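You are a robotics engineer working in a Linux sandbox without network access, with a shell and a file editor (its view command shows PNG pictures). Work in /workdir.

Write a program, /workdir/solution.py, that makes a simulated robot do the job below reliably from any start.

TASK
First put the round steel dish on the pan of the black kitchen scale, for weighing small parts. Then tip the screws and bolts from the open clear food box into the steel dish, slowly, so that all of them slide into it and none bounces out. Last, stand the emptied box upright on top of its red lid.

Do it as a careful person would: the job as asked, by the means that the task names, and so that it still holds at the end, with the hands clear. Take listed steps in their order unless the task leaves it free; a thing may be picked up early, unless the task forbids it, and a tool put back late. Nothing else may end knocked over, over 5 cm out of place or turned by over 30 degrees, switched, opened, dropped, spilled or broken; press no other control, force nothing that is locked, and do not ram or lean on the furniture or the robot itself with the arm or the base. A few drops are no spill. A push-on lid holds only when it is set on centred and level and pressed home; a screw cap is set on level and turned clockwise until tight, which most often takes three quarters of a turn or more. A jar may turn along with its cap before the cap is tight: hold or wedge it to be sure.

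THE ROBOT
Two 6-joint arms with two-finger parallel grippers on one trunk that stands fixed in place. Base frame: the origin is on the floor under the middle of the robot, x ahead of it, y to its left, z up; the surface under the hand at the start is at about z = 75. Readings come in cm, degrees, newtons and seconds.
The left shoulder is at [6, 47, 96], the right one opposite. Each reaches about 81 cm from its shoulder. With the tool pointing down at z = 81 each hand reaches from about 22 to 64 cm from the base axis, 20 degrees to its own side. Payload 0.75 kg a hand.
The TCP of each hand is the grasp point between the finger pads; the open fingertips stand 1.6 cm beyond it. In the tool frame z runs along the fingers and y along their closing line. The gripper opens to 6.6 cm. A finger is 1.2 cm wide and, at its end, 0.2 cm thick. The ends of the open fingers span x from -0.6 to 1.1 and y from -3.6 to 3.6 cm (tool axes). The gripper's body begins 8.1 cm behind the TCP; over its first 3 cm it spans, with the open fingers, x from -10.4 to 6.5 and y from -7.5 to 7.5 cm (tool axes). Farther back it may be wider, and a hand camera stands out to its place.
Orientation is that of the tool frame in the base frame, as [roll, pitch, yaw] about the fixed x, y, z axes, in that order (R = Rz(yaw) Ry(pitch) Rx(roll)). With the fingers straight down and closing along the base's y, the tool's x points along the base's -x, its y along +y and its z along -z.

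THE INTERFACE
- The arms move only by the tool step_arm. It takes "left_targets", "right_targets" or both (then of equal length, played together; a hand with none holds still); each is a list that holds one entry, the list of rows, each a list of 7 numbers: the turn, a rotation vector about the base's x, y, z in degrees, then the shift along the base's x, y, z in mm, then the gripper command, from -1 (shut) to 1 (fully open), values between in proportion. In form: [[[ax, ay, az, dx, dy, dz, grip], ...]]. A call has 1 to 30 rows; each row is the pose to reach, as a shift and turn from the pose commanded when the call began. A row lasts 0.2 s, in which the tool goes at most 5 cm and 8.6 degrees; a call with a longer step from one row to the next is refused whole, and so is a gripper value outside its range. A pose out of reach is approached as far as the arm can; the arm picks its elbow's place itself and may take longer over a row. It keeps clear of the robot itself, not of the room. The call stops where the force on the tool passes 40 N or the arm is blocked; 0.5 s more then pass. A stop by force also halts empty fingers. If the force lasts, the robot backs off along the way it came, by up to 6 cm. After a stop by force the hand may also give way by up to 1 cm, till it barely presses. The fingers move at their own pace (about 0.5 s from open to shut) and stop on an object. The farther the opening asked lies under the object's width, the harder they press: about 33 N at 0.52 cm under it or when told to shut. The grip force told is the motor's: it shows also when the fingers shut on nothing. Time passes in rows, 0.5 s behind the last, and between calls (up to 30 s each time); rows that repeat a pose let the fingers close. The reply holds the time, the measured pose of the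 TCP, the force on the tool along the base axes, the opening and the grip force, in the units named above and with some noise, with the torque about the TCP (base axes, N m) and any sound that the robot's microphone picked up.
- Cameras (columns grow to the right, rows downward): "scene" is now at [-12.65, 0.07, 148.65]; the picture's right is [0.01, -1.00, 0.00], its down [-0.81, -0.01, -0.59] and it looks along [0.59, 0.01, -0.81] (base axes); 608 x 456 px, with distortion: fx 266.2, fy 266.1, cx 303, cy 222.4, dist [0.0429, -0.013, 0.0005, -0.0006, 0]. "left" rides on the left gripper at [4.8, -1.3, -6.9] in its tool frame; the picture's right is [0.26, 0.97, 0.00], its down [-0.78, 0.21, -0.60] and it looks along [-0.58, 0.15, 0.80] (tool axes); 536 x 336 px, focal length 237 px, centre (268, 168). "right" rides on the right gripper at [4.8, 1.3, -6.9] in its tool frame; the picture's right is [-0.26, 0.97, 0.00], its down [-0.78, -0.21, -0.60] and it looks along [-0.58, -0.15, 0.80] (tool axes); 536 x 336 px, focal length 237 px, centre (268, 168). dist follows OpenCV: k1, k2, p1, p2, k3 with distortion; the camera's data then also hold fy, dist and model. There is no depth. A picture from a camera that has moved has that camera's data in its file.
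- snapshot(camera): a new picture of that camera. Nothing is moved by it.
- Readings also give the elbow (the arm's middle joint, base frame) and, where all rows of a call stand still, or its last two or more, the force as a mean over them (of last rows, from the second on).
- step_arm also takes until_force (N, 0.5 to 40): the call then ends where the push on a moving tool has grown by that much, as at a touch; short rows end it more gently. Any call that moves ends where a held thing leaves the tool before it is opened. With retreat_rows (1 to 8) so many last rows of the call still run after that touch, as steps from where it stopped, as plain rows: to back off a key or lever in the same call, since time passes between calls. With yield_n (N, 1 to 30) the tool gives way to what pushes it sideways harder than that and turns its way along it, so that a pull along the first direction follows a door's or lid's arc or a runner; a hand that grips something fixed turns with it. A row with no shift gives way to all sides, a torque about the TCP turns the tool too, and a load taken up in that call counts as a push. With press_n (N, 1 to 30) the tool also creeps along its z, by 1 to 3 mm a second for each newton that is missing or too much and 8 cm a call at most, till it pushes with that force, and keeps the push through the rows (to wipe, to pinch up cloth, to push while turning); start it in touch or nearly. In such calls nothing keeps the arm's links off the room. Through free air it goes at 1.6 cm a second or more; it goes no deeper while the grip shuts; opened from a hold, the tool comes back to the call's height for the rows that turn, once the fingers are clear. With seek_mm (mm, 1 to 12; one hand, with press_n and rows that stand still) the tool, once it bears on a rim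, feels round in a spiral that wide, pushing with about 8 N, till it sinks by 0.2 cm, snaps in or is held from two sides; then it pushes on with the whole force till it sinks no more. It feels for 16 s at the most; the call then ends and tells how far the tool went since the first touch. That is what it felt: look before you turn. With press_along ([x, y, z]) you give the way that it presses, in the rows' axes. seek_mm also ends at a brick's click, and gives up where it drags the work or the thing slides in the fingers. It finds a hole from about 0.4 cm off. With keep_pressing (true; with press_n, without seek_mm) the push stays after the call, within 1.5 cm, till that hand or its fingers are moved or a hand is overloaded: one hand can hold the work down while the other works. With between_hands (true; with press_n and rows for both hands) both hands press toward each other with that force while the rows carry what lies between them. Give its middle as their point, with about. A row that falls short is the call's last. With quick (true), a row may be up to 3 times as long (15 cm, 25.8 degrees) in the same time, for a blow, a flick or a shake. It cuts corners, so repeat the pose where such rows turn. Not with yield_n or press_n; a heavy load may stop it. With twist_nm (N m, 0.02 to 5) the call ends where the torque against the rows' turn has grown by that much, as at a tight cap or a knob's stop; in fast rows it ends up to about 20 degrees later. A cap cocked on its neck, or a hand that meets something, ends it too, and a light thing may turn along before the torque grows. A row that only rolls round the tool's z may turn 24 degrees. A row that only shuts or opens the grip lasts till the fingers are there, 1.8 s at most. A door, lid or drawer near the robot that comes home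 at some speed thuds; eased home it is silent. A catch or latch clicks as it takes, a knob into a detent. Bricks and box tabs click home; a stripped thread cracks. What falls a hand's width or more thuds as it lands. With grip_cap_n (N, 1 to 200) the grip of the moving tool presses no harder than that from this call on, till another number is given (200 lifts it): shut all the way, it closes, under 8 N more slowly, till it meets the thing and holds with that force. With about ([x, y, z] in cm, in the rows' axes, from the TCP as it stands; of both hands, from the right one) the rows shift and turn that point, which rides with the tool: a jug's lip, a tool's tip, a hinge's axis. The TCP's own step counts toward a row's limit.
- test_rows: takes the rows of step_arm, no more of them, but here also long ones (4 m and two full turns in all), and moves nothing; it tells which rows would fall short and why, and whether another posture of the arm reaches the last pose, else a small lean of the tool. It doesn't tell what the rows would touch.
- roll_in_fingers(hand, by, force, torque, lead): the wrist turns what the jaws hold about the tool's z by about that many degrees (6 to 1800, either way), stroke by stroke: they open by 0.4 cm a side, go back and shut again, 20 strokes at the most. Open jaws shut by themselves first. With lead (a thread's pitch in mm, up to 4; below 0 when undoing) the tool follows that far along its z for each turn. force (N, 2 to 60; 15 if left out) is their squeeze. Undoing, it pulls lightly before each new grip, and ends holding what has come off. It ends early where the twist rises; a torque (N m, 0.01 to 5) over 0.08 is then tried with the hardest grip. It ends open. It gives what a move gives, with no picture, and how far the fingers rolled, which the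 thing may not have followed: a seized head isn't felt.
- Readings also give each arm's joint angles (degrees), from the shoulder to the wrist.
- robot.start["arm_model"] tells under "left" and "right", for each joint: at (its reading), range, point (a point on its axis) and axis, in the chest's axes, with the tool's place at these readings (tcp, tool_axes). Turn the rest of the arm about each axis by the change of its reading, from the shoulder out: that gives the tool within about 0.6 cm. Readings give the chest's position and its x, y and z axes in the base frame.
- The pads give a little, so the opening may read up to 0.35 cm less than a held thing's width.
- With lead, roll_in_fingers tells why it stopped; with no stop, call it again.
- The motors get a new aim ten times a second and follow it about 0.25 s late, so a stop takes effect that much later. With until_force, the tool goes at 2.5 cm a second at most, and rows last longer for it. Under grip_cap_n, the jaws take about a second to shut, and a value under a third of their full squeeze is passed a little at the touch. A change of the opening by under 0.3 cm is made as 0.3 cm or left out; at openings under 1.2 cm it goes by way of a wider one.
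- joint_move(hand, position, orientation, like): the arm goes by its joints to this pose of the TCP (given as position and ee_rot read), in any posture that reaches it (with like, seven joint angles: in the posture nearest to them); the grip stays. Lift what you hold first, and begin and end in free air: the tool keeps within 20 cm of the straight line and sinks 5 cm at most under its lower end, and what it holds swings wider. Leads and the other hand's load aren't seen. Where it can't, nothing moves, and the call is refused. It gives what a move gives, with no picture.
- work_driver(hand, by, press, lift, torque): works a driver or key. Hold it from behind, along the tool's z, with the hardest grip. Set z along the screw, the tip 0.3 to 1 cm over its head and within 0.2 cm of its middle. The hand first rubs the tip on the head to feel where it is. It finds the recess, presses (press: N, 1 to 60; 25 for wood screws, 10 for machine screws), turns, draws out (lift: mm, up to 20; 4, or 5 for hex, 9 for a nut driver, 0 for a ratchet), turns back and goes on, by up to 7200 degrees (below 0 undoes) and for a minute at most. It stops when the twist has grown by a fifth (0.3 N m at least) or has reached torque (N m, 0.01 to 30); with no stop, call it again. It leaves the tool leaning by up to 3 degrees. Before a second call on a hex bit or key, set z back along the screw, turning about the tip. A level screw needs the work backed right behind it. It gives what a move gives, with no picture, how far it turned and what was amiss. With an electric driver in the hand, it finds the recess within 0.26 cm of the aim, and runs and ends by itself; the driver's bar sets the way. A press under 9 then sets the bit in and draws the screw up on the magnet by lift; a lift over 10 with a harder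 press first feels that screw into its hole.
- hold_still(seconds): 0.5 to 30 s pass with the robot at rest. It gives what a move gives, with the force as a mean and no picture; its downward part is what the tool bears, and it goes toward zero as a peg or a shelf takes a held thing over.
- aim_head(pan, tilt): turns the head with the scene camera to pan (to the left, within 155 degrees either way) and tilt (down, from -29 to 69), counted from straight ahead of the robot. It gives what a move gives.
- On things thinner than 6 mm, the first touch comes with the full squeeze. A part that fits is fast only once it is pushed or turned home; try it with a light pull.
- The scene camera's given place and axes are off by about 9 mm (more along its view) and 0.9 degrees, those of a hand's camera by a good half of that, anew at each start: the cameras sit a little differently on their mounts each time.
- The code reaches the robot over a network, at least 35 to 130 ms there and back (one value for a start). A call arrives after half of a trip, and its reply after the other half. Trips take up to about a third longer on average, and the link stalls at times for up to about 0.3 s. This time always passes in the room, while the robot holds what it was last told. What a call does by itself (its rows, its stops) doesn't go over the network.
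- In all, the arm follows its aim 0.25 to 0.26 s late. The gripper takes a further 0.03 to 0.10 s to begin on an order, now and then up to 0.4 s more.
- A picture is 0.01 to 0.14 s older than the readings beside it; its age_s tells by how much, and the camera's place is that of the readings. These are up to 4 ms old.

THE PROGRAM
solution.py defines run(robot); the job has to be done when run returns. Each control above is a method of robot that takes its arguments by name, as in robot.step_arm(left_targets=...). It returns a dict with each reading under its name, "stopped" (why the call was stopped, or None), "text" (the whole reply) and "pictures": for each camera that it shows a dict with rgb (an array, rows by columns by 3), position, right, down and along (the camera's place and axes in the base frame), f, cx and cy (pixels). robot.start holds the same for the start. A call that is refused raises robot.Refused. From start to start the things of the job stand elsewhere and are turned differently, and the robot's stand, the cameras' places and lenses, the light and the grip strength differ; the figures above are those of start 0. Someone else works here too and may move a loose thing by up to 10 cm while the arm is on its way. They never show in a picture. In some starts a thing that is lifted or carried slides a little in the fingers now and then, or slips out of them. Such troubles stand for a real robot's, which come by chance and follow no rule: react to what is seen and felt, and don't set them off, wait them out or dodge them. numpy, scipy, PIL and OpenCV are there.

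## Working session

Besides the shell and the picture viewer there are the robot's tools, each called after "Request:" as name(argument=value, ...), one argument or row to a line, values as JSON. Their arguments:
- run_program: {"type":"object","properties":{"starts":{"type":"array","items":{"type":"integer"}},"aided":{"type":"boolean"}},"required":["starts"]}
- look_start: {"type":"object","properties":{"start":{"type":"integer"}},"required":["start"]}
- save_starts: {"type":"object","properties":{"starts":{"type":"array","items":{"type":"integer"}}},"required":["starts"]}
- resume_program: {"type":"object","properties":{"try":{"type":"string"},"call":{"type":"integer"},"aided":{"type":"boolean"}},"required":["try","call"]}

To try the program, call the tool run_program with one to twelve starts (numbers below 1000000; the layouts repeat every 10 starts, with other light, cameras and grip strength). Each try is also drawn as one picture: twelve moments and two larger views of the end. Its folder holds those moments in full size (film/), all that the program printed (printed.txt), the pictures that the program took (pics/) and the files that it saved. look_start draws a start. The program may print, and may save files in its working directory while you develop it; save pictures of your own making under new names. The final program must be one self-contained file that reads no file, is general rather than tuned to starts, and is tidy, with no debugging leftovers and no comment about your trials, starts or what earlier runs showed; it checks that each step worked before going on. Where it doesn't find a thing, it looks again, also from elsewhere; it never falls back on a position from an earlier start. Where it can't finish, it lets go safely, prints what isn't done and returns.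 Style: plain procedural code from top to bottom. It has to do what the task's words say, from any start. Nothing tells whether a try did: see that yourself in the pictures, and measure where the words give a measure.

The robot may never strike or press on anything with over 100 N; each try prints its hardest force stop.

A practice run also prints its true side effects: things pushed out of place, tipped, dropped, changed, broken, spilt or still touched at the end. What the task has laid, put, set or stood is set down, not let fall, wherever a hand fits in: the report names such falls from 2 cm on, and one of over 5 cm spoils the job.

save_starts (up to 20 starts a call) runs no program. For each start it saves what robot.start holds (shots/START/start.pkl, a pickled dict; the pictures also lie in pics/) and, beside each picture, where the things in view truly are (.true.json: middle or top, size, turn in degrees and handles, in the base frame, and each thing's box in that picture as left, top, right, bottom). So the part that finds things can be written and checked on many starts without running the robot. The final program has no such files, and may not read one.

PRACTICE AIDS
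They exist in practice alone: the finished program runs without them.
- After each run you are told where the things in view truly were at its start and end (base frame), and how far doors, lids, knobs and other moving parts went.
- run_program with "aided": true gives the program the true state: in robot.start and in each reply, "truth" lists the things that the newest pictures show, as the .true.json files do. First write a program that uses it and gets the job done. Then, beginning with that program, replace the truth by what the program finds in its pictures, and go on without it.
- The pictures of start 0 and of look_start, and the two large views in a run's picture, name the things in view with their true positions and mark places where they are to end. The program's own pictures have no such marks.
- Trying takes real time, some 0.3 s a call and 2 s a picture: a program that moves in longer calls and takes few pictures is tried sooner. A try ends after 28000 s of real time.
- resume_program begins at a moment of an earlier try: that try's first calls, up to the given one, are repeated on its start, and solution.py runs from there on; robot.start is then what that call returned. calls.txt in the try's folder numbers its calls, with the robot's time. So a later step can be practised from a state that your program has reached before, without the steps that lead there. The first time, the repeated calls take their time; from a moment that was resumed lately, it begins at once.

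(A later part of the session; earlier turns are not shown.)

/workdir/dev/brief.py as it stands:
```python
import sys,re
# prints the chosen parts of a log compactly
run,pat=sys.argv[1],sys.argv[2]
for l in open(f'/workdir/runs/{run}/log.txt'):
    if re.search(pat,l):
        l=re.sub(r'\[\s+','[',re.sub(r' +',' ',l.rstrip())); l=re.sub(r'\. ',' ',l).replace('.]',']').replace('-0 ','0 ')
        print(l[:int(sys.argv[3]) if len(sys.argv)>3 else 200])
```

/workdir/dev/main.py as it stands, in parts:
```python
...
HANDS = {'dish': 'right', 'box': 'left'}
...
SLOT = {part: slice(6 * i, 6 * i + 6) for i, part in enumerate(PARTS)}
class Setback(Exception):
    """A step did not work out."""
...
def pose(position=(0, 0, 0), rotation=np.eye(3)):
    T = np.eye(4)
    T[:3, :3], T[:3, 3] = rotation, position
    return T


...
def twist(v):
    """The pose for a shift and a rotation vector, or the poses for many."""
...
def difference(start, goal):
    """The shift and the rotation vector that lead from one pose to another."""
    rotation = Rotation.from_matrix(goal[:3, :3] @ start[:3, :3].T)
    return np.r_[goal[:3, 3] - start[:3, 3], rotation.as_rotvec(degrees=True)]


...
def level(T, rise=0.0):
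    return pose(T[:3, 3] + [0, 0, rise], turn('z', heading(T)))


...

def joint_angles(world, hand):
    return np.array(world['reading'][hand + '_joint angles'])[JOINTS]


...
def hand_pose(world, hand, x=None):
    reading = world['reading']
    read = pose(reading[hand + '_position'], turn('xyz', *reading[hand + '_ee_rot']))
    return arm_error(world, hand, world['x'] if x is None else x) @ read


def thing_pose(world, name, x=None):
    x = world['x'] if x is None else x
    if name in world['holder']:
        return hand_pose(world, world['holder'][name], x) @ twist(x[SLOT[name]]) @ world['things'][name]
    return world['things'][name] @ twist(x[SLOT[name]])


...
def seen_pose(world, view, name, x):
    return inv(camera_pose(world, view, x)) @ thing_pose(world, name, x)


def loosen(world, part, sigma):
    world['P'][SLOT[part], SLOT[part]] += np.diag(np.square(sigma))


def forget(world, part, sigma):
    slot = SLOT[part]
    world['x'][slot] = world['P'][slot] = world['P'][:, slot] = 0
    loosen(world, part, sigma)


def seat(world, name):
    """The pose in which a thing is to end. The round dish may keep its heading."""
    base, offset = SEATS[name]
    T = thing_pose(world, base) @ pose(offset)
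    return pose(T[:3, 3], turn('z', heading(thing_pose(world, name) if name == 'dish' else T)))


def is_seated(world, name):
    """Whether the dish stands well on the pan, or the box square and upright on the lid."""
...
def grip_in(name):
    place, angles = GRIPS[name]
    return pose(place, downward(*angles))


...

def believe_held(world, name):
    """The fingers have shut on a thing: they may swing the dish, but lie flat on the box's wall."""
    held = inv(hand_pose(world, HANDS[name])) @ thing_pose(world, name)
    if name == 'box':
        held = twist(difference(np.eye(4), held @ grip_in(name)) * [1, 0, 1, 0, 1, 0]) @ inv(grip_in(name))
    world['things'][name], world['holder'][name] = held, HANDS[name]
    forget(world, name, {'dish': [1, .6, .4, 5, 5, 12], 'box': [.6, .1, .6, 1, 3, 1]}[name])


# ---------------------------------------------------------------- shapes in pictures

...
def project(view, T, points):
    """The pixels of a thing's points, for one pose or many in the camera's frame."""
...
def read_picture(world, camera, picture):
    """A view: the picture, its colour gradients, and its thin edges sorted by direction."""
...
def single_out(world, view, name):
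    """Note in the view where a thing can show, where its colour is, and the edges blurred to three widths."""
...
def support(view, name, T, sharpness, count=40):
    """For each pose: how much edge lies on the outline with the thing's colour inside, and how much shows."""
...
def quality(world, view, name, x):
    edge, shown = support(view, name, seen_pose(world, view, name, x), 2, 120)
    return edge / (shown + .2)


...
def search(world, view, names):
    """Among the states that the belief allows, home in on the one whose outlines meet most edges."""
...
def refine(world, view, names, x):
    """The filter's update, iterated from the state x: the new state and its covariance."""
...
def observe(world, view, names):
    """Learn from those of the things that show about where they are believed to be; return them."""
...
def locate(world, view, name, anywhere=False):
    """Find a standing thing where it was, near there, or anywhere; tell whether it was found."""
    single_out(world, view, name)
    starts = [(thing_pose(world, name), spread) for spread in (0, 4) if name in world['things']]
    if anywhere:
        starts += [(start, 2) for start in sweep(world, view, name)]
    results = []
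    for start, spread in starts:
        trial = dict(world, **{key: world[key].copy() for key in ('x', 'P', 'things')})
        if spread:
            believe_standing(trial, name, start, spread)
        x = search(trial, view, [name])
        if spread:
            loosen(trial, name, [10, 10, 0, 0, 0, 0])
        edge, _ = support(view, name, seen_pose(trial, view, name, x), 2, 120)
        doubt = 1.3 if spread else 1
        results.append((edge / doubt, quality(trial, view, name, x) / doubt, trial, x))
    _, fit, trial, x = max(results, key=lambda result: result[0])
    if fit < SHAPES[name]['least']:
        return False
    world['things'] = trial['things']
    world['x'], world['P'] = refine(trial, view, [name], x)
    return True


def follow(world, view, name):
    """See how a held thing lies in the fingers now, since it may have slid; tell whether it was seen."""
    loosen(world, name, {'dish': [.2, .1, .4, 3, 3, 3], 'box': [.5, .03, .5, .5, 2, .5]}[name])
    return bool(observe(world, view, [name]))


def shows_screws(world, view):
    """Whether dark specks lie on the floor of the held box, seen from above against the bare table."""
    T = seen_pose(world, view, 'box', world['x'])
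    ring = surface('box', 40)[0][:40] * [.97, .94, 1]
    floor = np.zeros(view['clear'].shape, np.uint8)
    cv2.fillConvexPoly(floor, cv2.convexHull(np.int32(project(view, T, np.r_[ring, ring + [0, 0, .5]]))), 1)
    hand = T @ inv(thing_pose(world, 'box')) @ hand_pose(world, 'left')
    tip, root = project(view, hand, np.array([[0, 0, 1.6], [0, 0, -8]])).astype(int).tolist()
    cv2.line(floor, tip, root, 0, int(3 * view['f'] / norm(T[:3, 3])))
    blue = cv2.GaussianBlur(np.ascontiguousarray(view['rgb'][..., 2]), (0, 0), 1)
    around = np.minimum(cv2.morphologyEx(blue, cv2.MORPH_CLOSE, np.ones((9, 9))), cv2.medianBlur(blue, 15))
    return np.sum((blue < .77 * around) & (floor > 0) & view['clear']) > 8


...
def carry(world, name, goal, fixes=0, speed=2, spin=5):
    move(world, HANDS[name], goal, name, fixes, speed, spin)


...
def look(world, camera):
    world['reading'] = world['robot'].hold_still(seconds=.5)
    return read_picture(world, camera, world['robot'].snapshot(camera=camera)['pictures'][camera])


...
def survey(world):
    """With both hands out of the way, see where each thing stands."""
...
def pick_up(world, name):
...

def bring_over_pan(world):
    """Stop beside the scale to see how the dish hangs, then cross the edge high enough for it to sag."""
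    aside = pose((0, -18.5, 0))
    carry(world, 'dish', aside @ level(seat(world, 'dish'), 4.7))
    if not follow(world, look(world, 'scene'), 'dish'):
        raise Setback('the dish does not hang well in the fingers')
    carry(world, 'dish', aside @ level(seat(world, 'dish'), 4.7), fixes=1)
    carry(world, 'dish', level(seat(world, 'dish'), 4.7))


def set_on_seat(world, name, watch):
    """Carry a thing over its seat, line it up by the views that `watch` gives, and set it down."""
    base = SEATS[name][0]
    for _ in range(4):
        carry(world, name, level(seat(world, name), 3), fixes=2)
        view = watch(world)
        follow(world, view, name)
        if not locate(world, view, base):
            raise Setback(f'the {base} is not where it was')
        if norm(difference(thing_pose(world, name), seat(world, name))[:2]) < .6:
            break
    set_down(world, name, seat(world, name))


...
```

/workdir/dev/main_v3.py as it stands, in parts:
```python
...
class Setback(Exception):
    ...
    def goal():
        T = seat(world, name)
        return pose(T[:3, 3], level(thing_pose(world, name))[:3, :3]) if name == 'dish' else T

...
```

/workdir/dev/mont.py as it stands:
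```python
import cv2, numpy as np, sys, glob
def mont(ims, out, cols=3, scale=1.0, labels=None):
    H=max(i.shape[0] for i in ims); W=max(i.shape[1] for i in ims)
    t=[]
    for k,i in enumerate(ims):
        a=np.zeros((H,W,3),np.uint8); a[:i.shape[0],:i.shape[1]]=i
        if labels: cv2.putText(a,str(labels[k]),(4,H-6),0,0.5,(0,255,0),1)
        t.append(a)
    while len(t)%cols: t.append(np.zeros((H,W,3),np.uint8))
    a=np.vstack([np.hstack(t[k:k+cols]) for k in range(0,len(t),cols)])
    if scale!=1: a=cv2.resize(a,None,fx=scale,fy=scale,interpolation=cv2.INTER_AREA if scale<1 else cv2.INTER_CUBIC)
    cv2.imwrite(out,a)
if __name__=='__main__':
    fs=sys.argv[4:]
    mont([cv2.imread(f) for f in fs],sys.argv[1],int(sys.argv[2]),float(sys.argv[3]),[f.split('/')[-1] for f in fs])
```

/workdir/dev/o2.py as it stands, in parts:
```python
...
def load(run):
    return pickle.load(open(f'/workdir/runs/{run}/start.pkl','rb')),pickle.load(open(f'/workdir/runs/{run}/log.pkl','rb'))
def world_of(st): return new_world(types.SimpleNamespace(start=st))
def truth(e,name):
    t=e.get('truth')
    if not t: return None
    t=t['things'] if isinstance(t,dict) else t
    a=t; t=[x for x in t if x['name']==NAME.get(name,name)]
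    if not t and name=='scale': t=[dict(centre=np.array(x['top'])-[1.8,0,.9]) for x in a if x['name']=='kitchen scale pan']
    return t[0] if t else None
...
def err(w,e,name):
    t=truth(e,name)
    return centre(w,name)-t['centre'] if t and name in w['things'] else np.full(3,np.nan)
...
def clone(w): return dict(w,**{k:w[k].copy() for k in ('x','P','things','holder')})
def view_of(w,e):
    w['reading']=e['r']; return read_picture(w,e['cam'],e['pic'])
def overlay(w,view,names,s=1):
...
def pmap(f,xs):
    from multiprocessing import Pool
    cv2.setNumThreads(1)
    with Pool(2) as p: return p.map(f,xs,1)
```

```bash
cd /workdir; python3 - <<'E'
p='dev/main.py'; s=open(p).read()
a=s.index('def bring_over_pan'); b=s.index('def set_on_seat')
s=s[:a]+'''def bring_over_pan(world):
    """Cross the scale's edge in short steps, since a dish that sags in the fingers would shove the scale."""
    for aside in (17, 13.5, 10):
        carry(world, 'dish', pose((0, -aside, 0)) @ level(seat(world, 'dish'), 4.7))
        before = thing_pose(world, 'dish')
        seen = follow(world, look(world, 'scene'), 'dish')
        slide = difference(before, thing_pose(world, 'dish'))
        if not seen or slide[2] < -1.5 or norm(slide[3:5]) > 9:
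            raise Setback('the dish does not hang well in the fingers')
    carry(world, 'dish', level(seat(world, 'dish'), 4.7))


'''+s[b:]
open(p,'w').write(s)
E
cat > solution.py <<'E'
import pickle
def run(robot):
    r=robot.snapshot(camera='scene')
    pickle.dump(dict(r=dict(robot.start),pic=dict(r['pictures']['scene']),truth=r['truth']),open('probe.pkl','wb'))
    r=robot.snapshot(camera='right')
    pickle.dump(dict(r=dict(robot.start),pic=dict(r['pictures']['right']),truth=r['truth']),open('probe_r.pkl','wb'))
    print('arm_model' in robot.start)
E
ls runs/026_start8887 runs/026_start8887/pics runs/028_start8887/pics; cat runs/028_start8887/pics/*scene.json | head -c 1500
```

```text
runs/026_start8887:
calls.txt
film
film.png
pics
printed.txt
solution.py

runs/026_start8887/pics:
078_scene.json
078_scene.png
079_right.json
079_right.png
080_scene.json
080_scene.png

runs/028_start8887/pics:
082_scene.json
082_scene.png
083_right.json
083_right.png
084_scene.json
084_scene.png
{"position": [-11.39, -0.01, 150.48], "right": [0.0001, -1.0, -0.0001], "down": [-0.6697, 0.0, -0.7426], "along": [0.7426, 0.0002, -0.6697], "f": 307.7, "cx": 303.0, "cy": 222.4, "fy": 307.6, "dist": [0.0429, -0.013, 0.0005, -0.0006, 0], "model": "radial", "age_s": 0.049}{"position": [-11.39, -0.01, 150.47], "right": [0.0001, -1.0, -0.0001], "down": [-0.6697, 0.0, -0.7426], "along": [0.7426, 0.0002, -0.6697], "f": 307.7, "cx": 303.0, "cy": 222.4, "fy": 307.6, "dist": [0.0429, -0.013, 0.0005, -0.0006, 0], "model": "radial", "age_s": 0.048}
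```

```bash
cd /workdir; cat > dev/res8887.py <<'E'
import sys,pickle; sys.path.insert(0,'/workdir/dev')
import numpy as np, cv2, json, importlib, wrap
def tweak(M):
    st=pickle.load(open('/workdir/runs/025_start8887/start.pkl','rb')); L=pickle.load(open('/workdir/runs/025_start8887/log.pkl','rb'))
    onw,odj=M.new_world,M.do_job; S=[1,1]
    def new_world(robot):
        robot.start.setdefault('arm_model',st['arm_model'])
        w=onw(robot)
        if S[0]:
            S[0]=0
            w.update({k:v.copy() for k,v in L[10]['w'].items()}); w['calibrated']=True; w['grip']['right']=-1
            w['taken_from']['dish']=M.pose((37.5,-27.4,75))
            # the look of the failed try at call 61
            now=w['reading']; d='/workdir/runs/026_start8887/pics/078_scene'
            pic={k:np.array(v) if isinstance(v,list) else v for k,v in json.load(open(d+'.json')).items()}; pic['rgb']=cv2.imread(d+'.png')[...,::-1].copy()
            w['reading']=dict(L[10]['r'],right_position=[41.74,-26.76,83.95],right_ee_rot=[159.9,1.0,178.6])
            import types
            T0=M.thing_pose(w,'dish'); v=M.read_picture(w,'scene',pic); M.loosen(w,'dish',[.2,.1,.4,3,3,3]); M.single_out(w,v,'dish')
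            w['x'],w['P']=M.refine(w,v,['dish'],M.search(w,v,['dish'])); print('first look',M.difference(T0,M.thing_pose(w,'dish')).round(1))
            w['reading']=now
        return w
    def do_job(w):
        if S[1]:
            S[1]=0
            oc=M.carry
            def carry(w,n,goal,*a,**k):
                if goal[1,3]<M.thing_pose(w,n)[1,3]-.5 and 'bring_over_pan' in wrap.traceback.format_stack()[-2]: return
                oc(w,n,goal,*a,**k)
            M.carry=carry
            try: M.bring_over_pan(w)
            finally: M.carry=oc
            M.set_on_seat(w,'dish',lambda w:M.look(w,'scene'))
        M.survey(w)
        if not M.is_seated(w,'dish'):
            M.pick_up(w,'dish'); M.bring_over_pan(w); M.set_on_seat(w,'dish',lambda w:M.look(w,'scene')); M.survey(w)
    M.new_world,M.do_job=new_world,do_job
E
cat > solution.py <<'E'
import sys; sys.path.insert(0,'/workdir/dev')
import importlib, wrap, res8887
def run(robot): wrap.run(robot, importlib.reload(res8887).tweak)
E
```

```text
(no output)
```

Request:
resume_program(
  try="024_start8887",
  call=63,
  aided=true,
)

```text
start 8887: the program ran to its end; ended at 192 s after 61 calls; force stops 0; side effects: none; picture: runs/029_start8887/film.png
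truly, at the start (base frame, cm): steel parts dish middle [38.0, -27.2, 77.1], turned -119.0 degrees; kitchen scale pan top [41.8, -1.0, 76.8], turned -90.0 degrees; food box middle [38.0, 18.0, 78.0], turned 0.0 degrees; steel bolt middle [38.3, 19.2, 75.6], turned -90.0 degrees; brass bolt middle [35.2, 19.2, 75.6], turned -90.0 degrees; nylon wing screw middle [41.0, 18.0, 75.7], turned -90.0 degrees; nylon wing screw middle [32.6, 17.1, 75.7], turned -90.0 degrees; lid middle [57.0, 19.9, 76.3], turned -90.0 degrees; kitchen scale middle [40.0, -1.0, 75.9], turned -90.0 degrees; kitchen scale tare button middle [31.4, -6.5, 76.9], slid to -0.0 (shut 0.0, open 0.2); pliers middle [55.8, -21.7, 75.8], turned -118.0 degrees
truly, at the end (base frame, cm): steel parts dish middle [40.5, 1.4, 78.9], turned -128.0 degrees; kitchen scale pan top [41.7, 1.2, 76.8], turned -87.0 degrees; food box middle [38.0, 18.0, 78.0], turned 0.0 degrees; nylon wing screw middle [32.6, 17.1, 75.7], turned -90.0 degrees; lid middle [57.0, 19.9, 76.3], turned -90.0 degrees; foam repair panel middle [55.0, -43.5, 75.8], turned -76.0 degrees
truly, parts that move: kitchen scale tare button slides from 0 (shut) to 2 (open) mm: -0 at the start, -0 to -0 on the way, -0 at the end; servo tester knob turns from -120 (shut) to 120 (open) degrees: -120 at the start, -120 to -120 on the way, -120 at the end; servo tester power button slides from 0 (shut) to 2 (open) mm: -0 at the start, -0 to -0 on the way, -0 at the end; servo arm turns from -60 (shut) to 60 (open) degrees: -60 at the start, -60 to -60 on the way, -60 at the end
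first look [-0.2  0.4  0.6  2.4 -0.9  1.7]
Setback: the dish does not hang well in the fingers
Not done: the box was not seen empty; the box was not seen upright on its lid
```

```bash
cd /workdir; python3 dev/brief.py 029_start8887 'observe|locate.*dish|dish \[' 200 | head -60
```

```text
 observe ['dish'] d33 | dish [42.2 -10.9 81.7] h-4 t10 ERR [-0.5 0.4 2.1] true t16 low 74.9
 c5 r make_safe [0 0 3 0 0 -0] n5 -> [42 -17.8 86.3] F[-1 -1 -14] o0.36 dish [41.8 -10.5 83.4] h-3 t9 ERR [-0.8 0.8 3.2] true t24 low 74.4
 c6 r make_safe [0.6 -0.4 1.3 0.4 -1.5 -0.3] n3 -> [42.5 -17.9 88.1] F[0 -1 -1] o0.0 dish [42.3 -10.6 85.3] h-3 t10 ERR [-0.3 1.7 7.8] true t5 low 74.5 stopped in row 3 (right hand): the held thing le
 locate True d36 d36 d36 d18 d17 | dish [42.4 -12.7 77.5] h0 t4 ERR [-0.2 -0.4 0 ] true t5 low 74.5
 locate True d49 d33 | dish [42.2 -12.6 77.8] h0 t5 ERR [-0.4 -0.3 0.3] true t5 low 74.5
 locate True d37 d29 | dish [42.3 -12.7 77.7] h0 t5 ERR [-0.3 -0.4 0.2] true t5 low 74.5
 c25 r pick_up [0 0 4.3 -5.4 -0.3 0 ] n6 -> [41.9 -19.6 82.3] F[-2 -2 -14] o0.23 dish [41.8 -12.9 81.1] h0 t2 ERR [-0.7 -0.3 0.6] true t4 low 77.7
 c26 r pick_up [0.5 0.5 1 1.1 -1.5 -0.3] n3 -> [42.4 -19.1 83.3] F[2 0 -11] o0.23 dish [42.4 -12.4 82.1] h0 t0 ERR [-0.7 -0.3 0.6] true t3 low 78.9
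 c27 r bring_over_pan [-0.4 -3.5 1.5 0.3 0.2 0 ] n3 -> [42 -22.5 84.9] F[15 10 -9] o0.23 dish [42 -15.8 83.8] h0 t0 ERR [-0.8 -0.3 0.6] true t3 low 80.7
 observe ['dish'] d36 | dish [42.4 -15.9 83.5] h-1 t2 ERR [-0.4 -0.4 0.3] true t3 low 80.6
 c30 r bring_over_pan [-0.5 3.5 0.1 1.2 2 0 ] n3 -> [41.7 -19.1 85 ] F[-15 -10 -2] o0.23 dish [42.1 -12.5 83.8] h-1 t0 ERR [-0.3 -0.4 0.3] true t3 low 80.9
 observe ['dish'] d36 | dish [41.9 -12.3 83.7] h-1 t1 ERR [-0.5 -0.2 0.2] true t3 low 80.9
 c33 r bring_over_pan [0.1 3.4 -0.2 -0.5 -0.7 0 ] n3 -> [41.8 -15.9 84.9] F[-15 -11 -2] o0.23 dish [42 -9.2 83.5] h-1 t0 ERR [-0.5 -0.3 0.2] true t3 low 80.7
 observe ['dish'] d35 | dish [42.5 -9.3 83.1] h-4 t3 ERR [0 -0.5 -0.1] true t3 low 80.6
 c36 r bring_over_pan [-0.5 10.5 0.5 3.4 -0.1 0 ] n7 -> [41.4 -6 84.5] F[-15 -16 -1] o0.23 dish [42.2 0.6 82.9] h-4 t1 ERR [0.1 -0.5 -0.3] true t2 low 80.8
 c37 r set_on_seat [-0.2 0.5 -1 1.4 0.3 0 ] n2 -> [41.4 -5.4 83.5] F[4 3 3] o0.23 dish [42.2 1.2 82.1] h-4 t0 ERR [0.1 -0.4 -0.3] true t2 low 80.0
 observe ['dish'] d48 | dish [42.8 1.3 81.3] h-7 t3 ERR [0.8 -0.3 -1 ] true t2 low 79.9
 c40 r set_on_seat [-0.8 -0.2 0.6 1.2 2.5 0 ] n2 -> [40.8 -5.7 83.5] F[15 15 -10] o0.23 dish [41.9 1.1 81.4] h-6 t1 ERR [0.6 -0.3 -1 ] true t6 low 79.5
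 c41 r set_on_seat [0.1 0 0.5 -0.1 -0.7 -0.1] n2 -> [40.8 -5.7 83.9] F[17 16 -9] o0.23 dish [42 1.1 81.8] h-6 t0 ERR [0.6 -0.3 -1 ] true t5 low 80.0
 observe ['dish'] d48 | dish [42.7 1 81.3] h-12 t2 ERR [1.3 -0.4 -1.5] true t5 low 80.0
 c44 r set_on_seat [-0.6 0.2 0.6 1.1 1.4 0 ] n2 -> [40.3 -5.6 84.5] F[12 14 -10] o0.23 dish [42 1.1 82 ] h-12 t0 ERR [1.2 -0.4 -1.6] true t7 low 80.5
 observe ['dish'] d42 | dish [41.9 1.3 82 ] h-12 t3 ERR [1.1 -0.2 -1.6] true t7 low 80.5
 c47 r set_on_seat [0.2 -0.3 -1.4 -2.7 -2 0.1] n4 -> [40.6 -5.6 84 ] F[-9 -11 1] o0.23 dish [42.3 1.2 81.2] h-11 t1 ERR [1.1 -0.3 -1.6] true t3 low 80.2
 c48 r set_on_seat [-0.2 -0.1 -0.7 -0.6 0.7 -0.1] n3 -> [40.3 -5.8 83.4] F[-8 -9 0] o0.23 dish [42 1 80.5] h-11 t0 ERR [1.2 -0.3 -1.6] true t4 low 79.4
 c49 r set_on_seat [0 0 -0.4 0 0 0 ] n3 -> [40.2 -5.7 83 ] F[3 3 4] o0.23 dish [41.9 1 80.1] h-11 t0 ERR [1.2 -0.3 -1.6] true t4 low 79.0
 c50 r set_on_seat [0 0 -4 0 0 0] n25 -> [40.1 -5.7 80.3] F[-4 -2 -1] o0.23 dish [41.8 1.1 77.4] h-11 t0 ERR [1.1 -0.2 -1.8] true t4 low 76.5 stopped in row 20 (right hand): the force on the tool chan
 locate True d47 d47 d47 d21 d16 | dish [40.4 1 78.9] h0 t0 ERR [-0.1 -0.4 0 ] true t0 low 76.8
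```

```bash
cd /workdir; python3 - <<'E'
import cv2,numpy as np,glob
t=[cv2.imread(glob.glob(f'runs/{r}_start8887/pics/*_right.png')[0]) for r in('026','027','028')]
cv2.imwrite('m.png',np.hstack(t))
E
```

```text
(no output)
```

View /workdir/m.png

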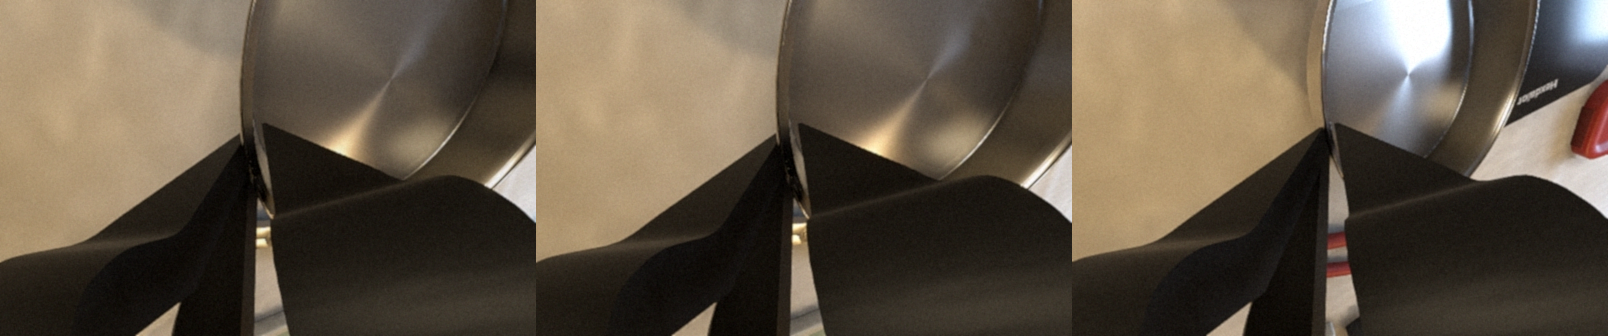

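```bash
cd /workdir; export OMP_NUM_THREADS=1; cat > dev/v15.py <<'E'
# replays the looks at the held dish with other slide priors
import sys,glob,os; sys.path.insert(0,'/workdir/dev')
from o2 import *
import main as M
OPT=eval(sys.argv[1])
RUNS=sorted(os.path.basename(os.path.dirname(p)) for p in glob.glob('/workdir/runs/0*/log.pkl') if os.path.basename(os.path.dirname(p))>='013')
def job(run):
    st,L=load(run); res=[]; ws=None
    for i,e in enumerate(L):
        if not('dish' in e['w']['holder'] and e['cam']=='scene' and truth(e,'dish')): ws=None; continue
        first=ws is None
        if first:
            ws=[world_of(st) for _ in OPT]
            for w in ws: w.update({k:v.copy() for k,v in e['w'].items()})
        row=[]
        for w,s in zip(ws,OPT):
            v=view_of(w,e); T=thing_pose(w,'dish'); e0=err(w,e,'dish'); loosen(w,'dish',s); ok=bool(observe(w,v,['dish']))
            d=difference(T,thing_pose(w,'dish')); row.append([ok,quality(w,v,'dish',w['x']),d[2],norm(d[3:5]),*err(w,e,'dish'),e0[2]])
        res.append((run,i,first,truth(e,'dish')['tilt'],np.array(row,float)))
    return res
if __name__=='__main__':
    R=sum(pmap(job,RUNS),[]); pickle.dump(R,open('/tmp/v15.pkl','wb'))
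    N=[r for r in R if r[3]<9 and r[4][0,7]<2.2]; print(len(R),len(N))
    for k,s in enumerate(OPT):
        for f in(True,False):
            A=np.array([r[4][k] for r in N if r[2]==f])
            print(s,'first' if f else 'later',len(A),'seen',A[:,0].mean(),'qmin %.2f'%A[:,1].min(),'drop',np.percentile(A[:,2],[0,5,50,100]),'tilt',np.percentile(A[:,3],[50,95,100]),'rms',np.sqrt((A[:,4:7]**2).mean(0)),'max',abs(A[:,4:7]).max(0))
    for r in R:
        if not any(r is n for n in N): print(r[:4]); print(r[4])
E
time python3 dev/v15.py '[[.2,.1,.4,3,3,3],[.1,.1,.8,6,3,1],[.1,.1,1,8,3,1]]'
```

```text
136 122
[0.2, 0.1, 0.4, 3, 3, 3] first 57 seen 1.0 qmin 0.32 drop [-0.9  -0.36  0.31  0.85] tilt [2.71 4.42 6.94] rms [0.56 0.32 0.37] max [2.08 0.69 1.04]
[0.2, 0.1, 0.4, 3, 3, 3] later 65 seen 1.0 qmin 0.33 drop [-1.8  -0.9  -0.55  0.15] tilt [2.4  5.25 6.49] rms [0.91 0.3  0.78] max [2.69 0.95 1.96]
[0.1, 0.1, 0.8, 6, 3, 1] first 57 seen 1.0 qmin 0.33 drop [-1.57 -0.56  0.28  0.97] tilt [2.9  4.93 7.25] rms [0.6  0.33 0.47] max [1.92 0.73 1.71]
[0.1, 0.1, 0.8, 6, 3, 1] later 65 seen 1.0 qmin 0.33 drop [-3.39 -1.25 -0.68  0.35] tilt [ 2.28  5.91 15.59] rms [1.04 0.32 1.11] max [2.98 1.1  2.81]
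[0.1, 0.1, 1, 8, 3, 1] first 57 seen 1.0 qmin 0.31 drop [-1.22 -0.56  0.3   1.06] tilt [2.99 4.86 7.36] rms [0.56 0.32 0.45] max [1.96 0.71 1.53]
[0.1, 0.1, 1, 8, 3, 1] later 65 seen 1.0 qmin 0.33 drop [-3.54 -1.48 -0.74  0.41] tilt [ 2.24  8.28 16.16] rms [1.08 0.34 1.22] max [2.84 1.1  3.37]
('013_start31', 14, True, 11)
[[ 1.    0.44 -1.8  10.47  0.75 -0.29 -0.67  1.16]
 [ 1.    0.46 -2.67 10.62  1.4  -0.34 -1.54  1.16]
 [ 1.    0.47 -3.36 11.27  1.92 -0.35 -2.24  1.16]]
('017_start61', 14, True, 20)
[[ 1.    0.36 -1.92 21.57 -0.55 -0.39  0.31  2.37]
 [ 1.    0.36 -1.91 22.61 -0.51 -0.42  0.29  2.37]
 [ 1.    0.36 -1.88 21.93 -0.56 -0.4   0.33  2.37]]
('017_start61', 15, False, 12)
[[ 1.    0.46 -1.37  6.68  0.26 -0.29 -0.18  1.21]
 [ 1.    0.49 -1.69  7.65  0.49 -0.37 -0.53  1.19]
 [ 1.    0.48 -1.63  8.7   0.45 -0.48 -0.44  1.23]]
('017_start61', 16, False, 0)
[[ 1.    0.39 -0.57  8.07 -1.14 -0.38  2.3   2.91]
 [ 1.    0.27 -1.34 12.6  -0.16  0.02  1.1   2.55]
 [ 0.   -0.03  0.    0.    0.51  1.19  2.63  2.63]]
('018_start71', 13, False, 13)
[[ 1.    0.4  -1.79 12.75 -0.49 -0.17  1.18  3.03]
 [ 1.    0.4  -2.54 13.85  0.08 -0.16  0.39  2.99]
 [ 1.    0.4  -2.68 14.02  0.17 -0.16  0.25  3.  ]]
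('018_start71', 53, False, 11)
[[ 1.    0.39  0.69  7.68  1.8  -0.92 -0.29 -0.96]
 [ 1.    0.39  0.73  8.73  1.91 -0.84 -0.17 -0.87]
 [ 1.    0.38  0.75  9.02  1.93 -0.82 -0.22 -0.95]]
('018_start71', 54, False, 12)
[[ 1.    0.35  0.17  3.77  2.04 -0.76 -0.17 -0.32]
 [ 1.    0.32  0.19  4.66  2.1  -0.56 -0.03 -0.19]
 [ 1.    0.33  0.2   4.89  2.12 -0.53 -0.07 -0.25]]
('018_start71', 55, False, 13)
[[ 1.    0.31 -0.15  2.07  2.19 -0.74 -0.41 -0.26]
 [ 1.    0.3   0.23  4.23  2.01 -0.43  0.08 -0.13]
 [ 1.    0.29 -0.21  0.97  2.26 -0.61 -0.38 -0.17]]
('018_start71', 60, True, 15)
[[ 1.    0.35 -1.41 13.89 -1.58 -0.57  1.43  2.89]
 [ 1.    0.35 -1.39 14.29 -1.55 -0.61  1.43  2.89]
 [ 1.    0.35 -1.41 14.24 -1.55 -0.61  1.41  2.89]]
('018_start71', 61, False, 11)
[[ 1.    0.37 -0.13 12.14  0.2  -0.02  1.74  1.9 ]
 [ 1.    0.29 -1.37  5.43 -1.1  -0.11  0.52  1.91]
 [ 1.    0.38  0.13 15.88  0.03  0.59  1.97  1.89]]
('022_start80', 13, True, 10)
[[ 1.    0.53 -0.9  10.24 -0.47 -0.29  0.72  1.66]
 [ 1.    0.54 -1.22 10.74 -0.19 -0.3   0.4   1.66]
 [ 1.    0.53 -1.3  10.85 -0.13 -0.29  0.32  1.66]]
('022_start80', 14, False, 7)
[[ 1.    0.55 -1.76  7.36 -0.33 -0.13  0.53  2.31]
 [ 1.    0.56 -1.94  9.49  0.03 -0.27 -0.02  1.95]
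 [ 1.    0.55 -1.97 10.04  0.1  -0.29 -0.14  1.86]]
('022_start83', 14, True, 18)
[[ 1.    0.36 -2.35 19.84  1.29 -0.52 -0.69  1.78]
 [ 1.    0.34 -2.76 17.87  1.02 -0.48 -1.08  1.78]
 [ 1.    0.36 -3.01 20.19  1.75 -0.59 -1.35  1.78]]
('029_start8887', 0, True, 16)
[[ 1.    0.26 -1.47  5.96 -0.65  0.41  2.39  3.88]
 [ 1.    0.36 -2.88 18.67 -0.93 -0.43  0.87  3.88]
 [ 1.    0.37 -2.91 18.89 -0.9  -0.45  0.83  3.88]]
real	2m29.430s
user	4m38.888s
sys	0m4.692s
```

```bash
cd /workdir; export OMP_NUM_THREADS=1; cat > dev/v16.py <<'E'
# error of the belief in the held dish before the first look, for several ways to set it up
import sys,glob,os; sys.path.insert(0,'/workdir/dev')
from o2 import *
RUNS=sorted(os.path.basename(os.path.dirname(p)) for p in glob.glob('/workdir/runs/0*/log.pkl') if os.path.basename(os.path.dirname(p))>='013')
MASKS=[[1,1,1,1,1,1],[1,0,1,0,1,1],[1,0,1,0,1,0],[0,0,1,0,1,0]]
N=[]
for run in RUNS:
    st,L=load(run); held=False
    for i,e in enumerate(L):
        h='dish' in e['w']['holder']
        if h and not held and e['cam']=='scene' and truth(e,'dish') and i:
            row=[]
            for m in MASKS:
                w=world_of(st); w.update({k:v.copy() for k,v in e['w'].items()}); w['reading']=e['r']
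                g=grip_in('dish'); H=w['things']['dish']; d=difference(np.eye(4),H@g)
                w['things']['dish']=twist(d*m)@inv(g)
                row.append([*err(w,e,'dish'),np.degrees(np.arccos(thing_pose(w,'dish')[2,2]))])
            if norm(d[3:])>4 or truth(e,'dish')['tilt']>6: print(run,i,'d',d.round(1),'true tilt',truth(e,'dish')['tilt'],np.array(row)[[0,2]].round(1).tolist())
            else: N.append(row)
        held=h
N=np.array(N); print(len(N))
for k,m in enumerate(MASKS): print(m,'mean',N[:,k].mean(0),'sd',N[:,k].std(0),'max',abs(N[:,k]).max(0))
E
python3 dev/v16.py
```

```text
013_start31 14 d [ -0.4  -1.    1.5 -13.5   1.2  -4. ] true tilt 11 [[0.4, -0.7, 1.2, 0.2], [0.8, -0.2, -0.2, 13.4]]
017_start61 14 d [  0.1  -0.5   1.9 -24.   -1.4  -0.9] true tilt 20 [[0.2, 0.1, 2.4, 1.0], [0.3, -0.5, -0.3, 23.7]]
018_start71 60 d [-0.   0.1  0.2 -0.6 -0.3 -0. ] true tilt 15 [[0.0, -0.1, 2.9, 0.0], [0.0, -0.2, 2.8, 0.6]]
022_start80 13 d [ 0.2  0.1 -0.2 -0.3  0.2 -0.1] true tilt 10 [[0.5, -1.1, 1.7, 0.6], [0.5, -1.2, 1.6, 0.7]]
022_start83 14 d [ -0.1  -0.6   1.3 -19.9  -1.2  -0. ] true tilt 18 [[-0.4, -0.3, 1.8, 0.4], [-0.5, -0.5, -0.4, 19.6]]
029_start8887 4 d [ 0.   0.  -0.2 -5.8  0.2  0.2] true tilt 3 [[-0.8, -0.3, 0.6, 0.3], [-0.8, -0.5, -0.1, 5.6]]
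56
[1, 1, 1, 1, 1, 1] mean [ 0.16 -0.45 -0.19  0.41] sd [0.67 0.23 0.25 0.3 ] max [1.43 1.29 0.7  1.54]
[1, 0, 1, 0, 1, 1] mean [ 0.16 -0.46 -0.2   0.54] sd [0.67 0.2  0.26 0.39] max [1.43 0.97 0.86 2.07]
[1, 0, 1, 0, 1, 0] mean [ 0.15 -0.46 -0.2   0.54] sd [0.67 0.2  0.26 0.39] max [1.43 0.97 0.86 2.08]
[0, 0, 1, 0, 1, 0] mean [ 0.11 -0.46 -0.2   0.54] sd [0.62 0.2  0.26 0.39] max [1.19 0.97 0.86 2.08]
```

```bash
cd /workdir; export OMP_NUM_THREADS=1; python3 - <<'E'
p='dev/main.py'; s=open(p).read()
def rep(a,b):
    global s
    assert s.count(a)==1,a
    s=s.replace(a,b)
a=s.index('def believe_held'); b=s.index('# ---------------------------------------------------------------- shapes in pictures')
s=s[:a]+'''def believe_held(world, name):
    """The fingers have shut on a thing's wall, which brings the wall flat between them."""
    offset = inv(hand_pose(world, HANDS[name])) @ thing_pose(world, name) @ grip_in(name)
    world['things'][name] = twist(difference(np.eye(4), offset) * [1, 0, 1, 0, 1, 0]) @ inv(grip_in(name))
    world['holder'][name] = HANDS[name]
    forget(world, name, {'dish': [.5, .4, .3, 4, 4, 5], 'box': [.6, .1, .6, 1, 3, 1]}[name])


'''+s[b:]
rep('''def joint_angles(world, hand):''','''def draft(world):
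    """A copy of the beliefs in which to try out a guess."""
    return dict(world, **{key: world[key].copy() for key in ('x', 'P', 'things')})


def joint_angles(world, hand):''')
rep('''trial = dict(world, **{key: world[key].copy() for key in ('x', 'P', 'things')})''','trial = draft(world)')
a=s.index('def follow'); b=s.index('def shows_screws')
s=s[:a]+'''def follow(world, view, name):
    """See how a held thing lies in the fingers now, since it may have slid."""
    loosen(world, name, {'dish': [.1, .1, .4, 3, 3, 1], 'box': [.5, .03, .5, .5, 2, .5]}[name])
    observe(world, view, [name])


def hangs_level(world, view):
    """Whether the held dish shows about level. Once it has slid down to its rim, it tips in the fingers."""
    trial = draft(world)
    loosen(trial, 'dish', [0, 0, 1, 8, 3, 0])
    return bool(observe(trial, view, ['dish'])) and thing_pose(trial, 'dish')[2, 2] > np.cos(np.radians(10))


'''+s[b:]
a=s.index('def bring_over_pan'); b=s.index('def set_on_seat')
s=s[:a]+'''def bring_over_pan(world):
    """Cross the scale's edge in short steps, since a dish that sags in the fingers would shove the scale."""
    over = level(seat(world, 'dish'), 4.7)
    for aside in (17, 13.5, 10):
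        carry(world, 'dish', pose((0, -aside, 0)) @ over)
        if not hangs_level(world, look(world, 'scene')):
            raise Setback('the dish sags in the fingers')
    carry(world, 'dish', over)


'''+s[b:]
open(p,'w').write(s)
E
cat > dev/v17.py <<'E'
# replays the looks at the held dish with the present code: the sag test, and the accuracy of follow
import sys,glob,os; sys.path.insert(0,'/workdir/dev')
from o2 import *
import main as M
RUNS=sorted(os.path.basename(os.path.dirname(p)) for p in glob.glob('/workdir/runs/0*/log.pkl') if os.path.basename(os.path.dirname(p))>='013')
def job(run):
    st,L=load(run); res=[]; w=None
    for i,e in enumerate(L):
        if not('dish' in e['w']['holder'] and e['cam']=='scene' and truth(e,'dish')): w=None; continue
        first=w is None
        if first:
            w=world_of(st); w.update({k:v.copy() for k,v in e['w'].items()}); g=grip_in('dish')
            if i:
                w['things']['dish']=twist(difference(np.eye(4),w['things']['dish']@g)*[1,0,1,0,1,0])@inv(g)
            forget(w,'dish',[.5,.4,.3,4,4,5]); w0=clone(w)
        v=view_of(w0,e); got={}; oo=M.observe
        def ob(t,v,n): r=oo(t,v,n); got['t']=np.degrees(np.arccos(thing_pose(t,'dish')[2,2])); got['q']=quality(t,v,'dish',t['x']); return r
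        M.observe=ob; ok=hangs_level(w0,v); M.observe=oo
        v=view_of(w,e); follow(w,v,'dish'); er=err(w,e,'dish'); locate(w,v,'scale')
        res.append((run,i,first,truth(e,'dish')['tilt'],ok,round(got['t'],1),round(got['q'],2),er,er-err(w,e,'scale')))
    return res
if __name__=='__main__':
    R=sum(pmap(job,RUNS),[]); N=[r for r in R if r[3]<7 and r[0] not in('018_start71','017_start61')]
    print(len(N),'passed',sum(r[4] for r in N),'tilt',np.percentile([r[5] for r in N],[50,90,99,100]),'qmin',min(r[6] for r in N))
    for f in(True,False):
        for k in(7,8):
            A=np.array([r[k] for r in N if r[2]==f]); print(f,k,len(A),'rms',np.sqrt(np.nanmean(A**2,0)),'max',np.nanmax(abs(A),0))
    for r in R:
        if not any(r is n for n in N) or not r[4]: print(*r[:8])
E
time python3 dev/v17.py
```

```text
110 passed 103 tilt [ 2.9   6.3  14.09 14.8 ] qmin 0.31
True 7 52 rms [0.56 0.35 0.29] max [1.69 0.65 0.95]
True 8 52 rms [0.62 0.56 0.29] max [2.66 3.24 0.95]
False 7 58 rms [0.81 0.27 0.48] max [2.44 0.58 1.29]
False 8 58 rms [0.45 0.42 0.47] max [2.13 2.58 1.29]
013_start31 14 True 11 False 12.6 0.46 [ 0.81  0.04 -0.76]
015_start45 11 False 1 False 13.4 0.51 [ 0.46  0.2  -0.43]
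016_start53 11 False 1 False 14.1 0.39 [-0.24 -0.17  0.34]
016_start55 11 False 2 False 10.1 0.53 [ 0.4  -0.17 -0.25]
016_start58 22 False 0 False 13.9 0.4 [ 2.06 -0.22  0.27]
017_start61 10 True 3 True 3.9 0.46 [ 0.02 -0.46  0.08]
017_start61 14 True 20 False 25.0 0.35 [-0.15 -0.4  -0.07]
017_start61 15 False 12 False 14.4 0.52 [ 0.43 -0.43 -0.24]
017_start61 16 False 0 True 8.1 0.47 [0.45 1.2  2.78]
017_start61 27 True 3 True 2.3 0.42 [ 0.28 -0.39 -0.73]
017_start61 28 False 6 True 1.0 0.4 [ 0.55 -0.3  -0.95]
017_start61 29 False 8 True 7.7 0.43 [ 0.35 -0.03 -0.92]
017_start61 30 False 2 True 2.5 0.46 [ 0.67 -0.22 -1.34]
017_start65 13 False 2 False 12.1 0.53 [ 0.21  0.01 -0.2 ]
017_start68 30 False 1 False 14.8 0.43 [ 2.15 -0.34 -0.91]
018_start71 12 True 3 True 3.1 0.45 [ 0.22 -0.31  0.4 ]
018_start71 13 False 13 False 14.2 0.41 [-0.4  -0.18  1.05]
018_start71 17 True 5 True 3.8 0.42 [ 0.29 -0.36 -0.33]
018_start71 18 False 2 True 3.2 0.44 [ 0.07 -0.64 -0.27]
018_start71 51 True 3 True 6.8 0.5 [ 0.46 -0.56 -0.76]
018_start71 52 False 7 True 8.1 0.42 [ 0.88 -1.04 -0.59]
018_start71 53 False 11 False 13.5 0.36 [ 1.54 -1.01  0.05]
018_start71 54 False 12 False 10.5 0.32 [ 1.74 -0.72  0.17]
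018_start71 55 False 13 False 11.6 0.36 [ 1.71 -0.58  0.26]
018_start71 60 True 15 False 14.5 0.36 [-1.43 -0.56  1.32]
018_start71 61 False 11 False 14.0 0.37 [0.32 0.06 1.55]
018_start73 11 False 4 False 14.0 0.4 [-0.21 -0.38  0.3 ]
018_start74 11 False 8 True 6.2 0.39 [ 0.8   0.05 -0.15]
022_start80 13 True 10 False 11.6 0.53 [-0.25 -0.41  0.51]
022_start80 14 False 7 False 10.7 0.56 [-0.42 -0.09  0.62]
022_start83 14 True 18 False 19.4 0.34 [ 1.03 -0.46 -0.58]
029_start8887 0 True 16 False 20.5 0.37 [-0.37  0.56  1.78]
029_start8887 9 False 7 True 5.3 0.42 [ 0.32 -0.21 -0.57]
real	2m4.159s
user	3m51.680s
sys	0m4.489s
```

```bash
cd /workdir; export OMP_NUM_THREADS=1; cat > dev/v18.py <<'E'
import sys; sys.path.insert(0,'/workdir/dev')
from o2 import *
T=[]
for run,i0,i in [('015_start45',10,11),('016_start53',10,11),('017_start65',12,13),('018_start73',10,11)]:
    st,L=load(run); w=world_of(st); w.update({k:v.copy() for k,v in L[i0]['w'].items()}); forget(w,'dish',[.5,.4,.3,4,4,5])
    e=L[i]; v=view_of(w,e); print(run,'prior',difference(np.eye(4),thing_pose(w,'dish'))[3:],err(w,e,'dish'))
    for k in range(4):
        t=draft(w); loosen(t,'dish',[0,0,1,8,3,0]); single_out(t,v,'dish'); x=search(t,v,['dish'])
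        a=difference(np.eye(4),thing_pose(t,'dish',x))[3:]; s=support(v,'dish',seen_pose(t,v,'dish',x),2,120)
        t['x'],t['P']=refine(t,v,['dish'],x); print('  ',a,np.round(s,2),'->',difference(np.eye(4),thing_pose(t,'dish'))[3:],err(t,e,'dish'),quality(t,v,'dish',t['x']).round(2))
        if k==0: t0=t
    c=project(v,seen_pose(t0,v,'dish',t0['x']),np.array([[0,0,2.]]))[0].astype(int)*5
    T.append(overlay(t0,v,['dish'],5)[c[1]-190:c[1]+190,c[0]-190:c[0]+190])
cv2.imwrite('m.png',np.hstack(T))
E
python3 dev/v18.py
```

```text
015_start45 prior [-3.3   2.14 -0.04] [ 1.01 -0.02 -0.13]
   [-16.17  -1.9   -2.93] [0.58 1.04] -> [-12.65  -4.94  -3.34] [ 2.   -0.39 -2.57] 0.5
   [-15.23  -3.53   1.72] [0.55 1.02] -> [-10.89  -5.4   -2.61] [ 1.87 -0.28 -2.25] 0.54
   [-20.32  -1.6   -0.06] [0.57 1.04] -> [-13.96  -4.87  -3.65] [ 2.07 -0.46 -2.71] 0.51
   [-15.96  -1.63  -3.44] [0.57 1.03] -> [-12.59  -5.03  -3.33] [ 2.01 -0.39 -2.56] 0.51
016_start53 prior [-2.61  1.82  0.25] [-0.19 -0.52 -0.24]
   [ 1.36  0.22 -4.1 ] [0.55 1.  ] -> [-1.34 -2.5  -3.25] [ 0.63 -0.02 -0.85] 0.44
   [-15.43  -3.    -6.11] [0.48 1.1 ] -> [-13.    -4.97  -7.48] [ 1.66 -0.88 -2.3 ] 0.4
   [-15.44  -3.61  -6.13] [0.5  1.11] -> [-13.04  -4.99  -7.5 ] [ 1.66 -0.88 -2.31] 0.4
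   [-15.64  -3.74  -6.24] [0.5  1.11] -> [-12.98  -4.93  -7.46] [ 1.65 -0.88 -2.29] 0.4
017_start65 prior [-1.49  4.44  0.29] [ 1.21 -0.11 -0.36]
   [-16.22  -2.03  -0.67] [0.59 1.05] -> [-12.53  -4.2   -1.32] [ 1.91 -0.69 -2.16] 0.51
   [-0.41 -0.39  1.61] [0.64 0.98] -> [ 0.71 -1.75  0.78] [ 1.18  0.38 -1.39] 0.53
   [-13.96  -3.22   0.52] [0.58 1.05] -> [-9.3  -4.46 -0.33] [ 1.68 -0.49 -1.74] 0.55
   [-14.05  -2.02  -4.46] [0.59 1.06] -> [-12.15  -4.37  -1.33] [ 1.91 -0.66 -2.16] 0.52
018_start73 prior [-2.63  3.02  0.31] [-0.04 -0.52  0.11]
   [-9.78  2.15 -2.71] [0.5  1.03] -> [-4.56 -1.1  -2.77] [ 0.7  -0.31 -0.83] 0.44
   [-13.64  -0.14  -6.36] [0.51 1.11] -> [-14.41  -4.16  -6.08] [ 1.57 -0.9  -1.87] 0.4
   [-14.68  -2.68  -6.05] [0.53 1.1 ] -> [-13.68  -4.52  -5.82] [ 1.54 -0.88 -1.75] 0.39
   [-15.11  -2.6   -6.1 ] [0.5  1.11] -> [-13.28  -4.72  -5.6 ] [ 1.5  -0.88 -1.64] 0.39
```

View /workdir/m.png

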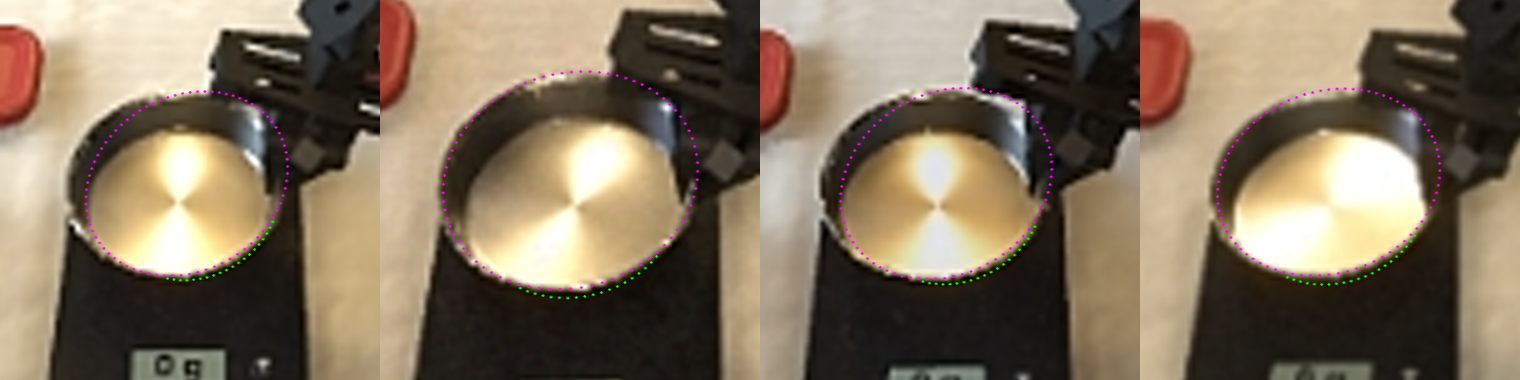

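```bash
cd /workdir; export OMP_NUM_THREADS=1; cat > dev/v19.py <<'E'
# level against hanging: the two fits' support in every logged look at the held dish
import sys,glob,os; sys.path.insert(0,'/workdir/dev')
from o2 import *
RUNS=sorted(os.path.basename(os.path.dirname(p)) for p in glob.glob('/workdir/runs/0*/log.pkl') if os.path.basename(os.path.dirname(p))>='013')
def fit(w,v,sag,sig):
    t=draft(w); forget(t,'dish',sig); t['x'][SLOT['dish']]=sag
    x=search(t,v,['dish']); return support(v,'dish',seen_pose(t,v,'dish',x),2,120)[0],quality(t,v,'dish',x)
def job(run):
    st,L=load(run); res=[]; w=None
    for i,e in enumerate(L):
        if not('dish' in e['w']['holder'] and e['cam']=='scene' and truth(e,'dish')): w=None; continue
        if w is None:
            w=world_of(st); w.update({k:v.copy() for k,v in e['w'].items()}); g=grip_in('dish')
            if i: w['things']['dish']=twist(difference(np.eye(4),w['things']['dish']@g)*[1,0,1,0,1,0])@inv(g)
            else: w['things']['dish']=inv(g)
            forget(w,'dish',[.5,.4,.3,4,4,5])
        v=view_of(w,e); single_out(w,v,'dish')
        a=[fit(w,v,0,s) for s in([.3,.3,.25,2,3,3],[.5,.3,.3,2,3,4])]; b=fit(w,v,[0,0,2,SGN*15,0,0],[.5,.3,.4,4,3,4])
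        res.append((run,i,truth(e,'dish')['tilt'],round(err(w,e,'dish')[2],1),*np.round([a[0][0],a[1][0],b[0],b[0]/a[0][0],b[0]/a[1][0],a[0][1]],2)))
    return res
g=grip_in('dish'); SGN=min((1,-1),key=lambda s:(g@twist([0,0,0,s*15,0,0])@inv(g))[2,3])
if __name__=='__main__':
    print(SGN,g@twist([0,0,2,SGN*15,0,0])@inv(g))
    R=sum(pmap(job,RUNS),[]); N=[r for r in R if r[3]<1.5]; A=np.array([r[2:] for r in N])
    print(len(N)); print(np.percentile(A,[0,5,50,95,100],axis=0))
    for r in R:
        if r[3]>=1.5 or r[7]>1.1: print(*r)
E
time python3 dev/v19.py
```

```text
1 [[ 1.    0.    0.    0.  ]
 [-0.    0.97  0.26 -0.33]
 [-0.   -0.26  0.97 -3.46]
 [ 0.    0.    0.    1.  ]]
129
[[ 0.   -0.7   0.32  0.31  0.35  0.61  0.62  0.3 ]
 [ 1.   -0.4   0.43  0.43  0.41  0.81  0.8   0.35]
 [ 3.   -0.2   0.6   0.6   0.55  0.93  0.92  0.46]
 [ 9.8   0.56  0.69  0.69  0.64  1.06  1.05  0.54]
 [20.    0.9   0.75  0.76  0.71  1.2   1.19  0.58]]
016_start58 24 5 -0.4 0.41 0.41 0.49 1.2 1.19 0.37
017_start61 16 0 3.8 0.45 0.5 0.41 0.91 0.81 0.37
018_start71 13 13 2.7 0.43 0.36 0.51 1.21 1.41 0.38
018_start71 54 12 -0.2 0.32 0.31 0.36 1.15 1.17 0.31
018_start71 60 15 2.8 0.39 0.4 0.44 1.15 1.1 0.35
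018_start71 61 11 3.3 0.36 0.42 0.37 1.05 0.9 0.28
022_start80 13 10 1.6 0.73 0.73 0.54 0.75 0.75 0.51
022_start80 14 7 3.0 0.45 0.43 0.65 1.46 1.5 0.38
029_start8887 0 16 3.2 0.5 0.43 0.51 1.02 1.17 0.38
real	1m9.935s
user	2m8.848s
sys	0m2.961s
```

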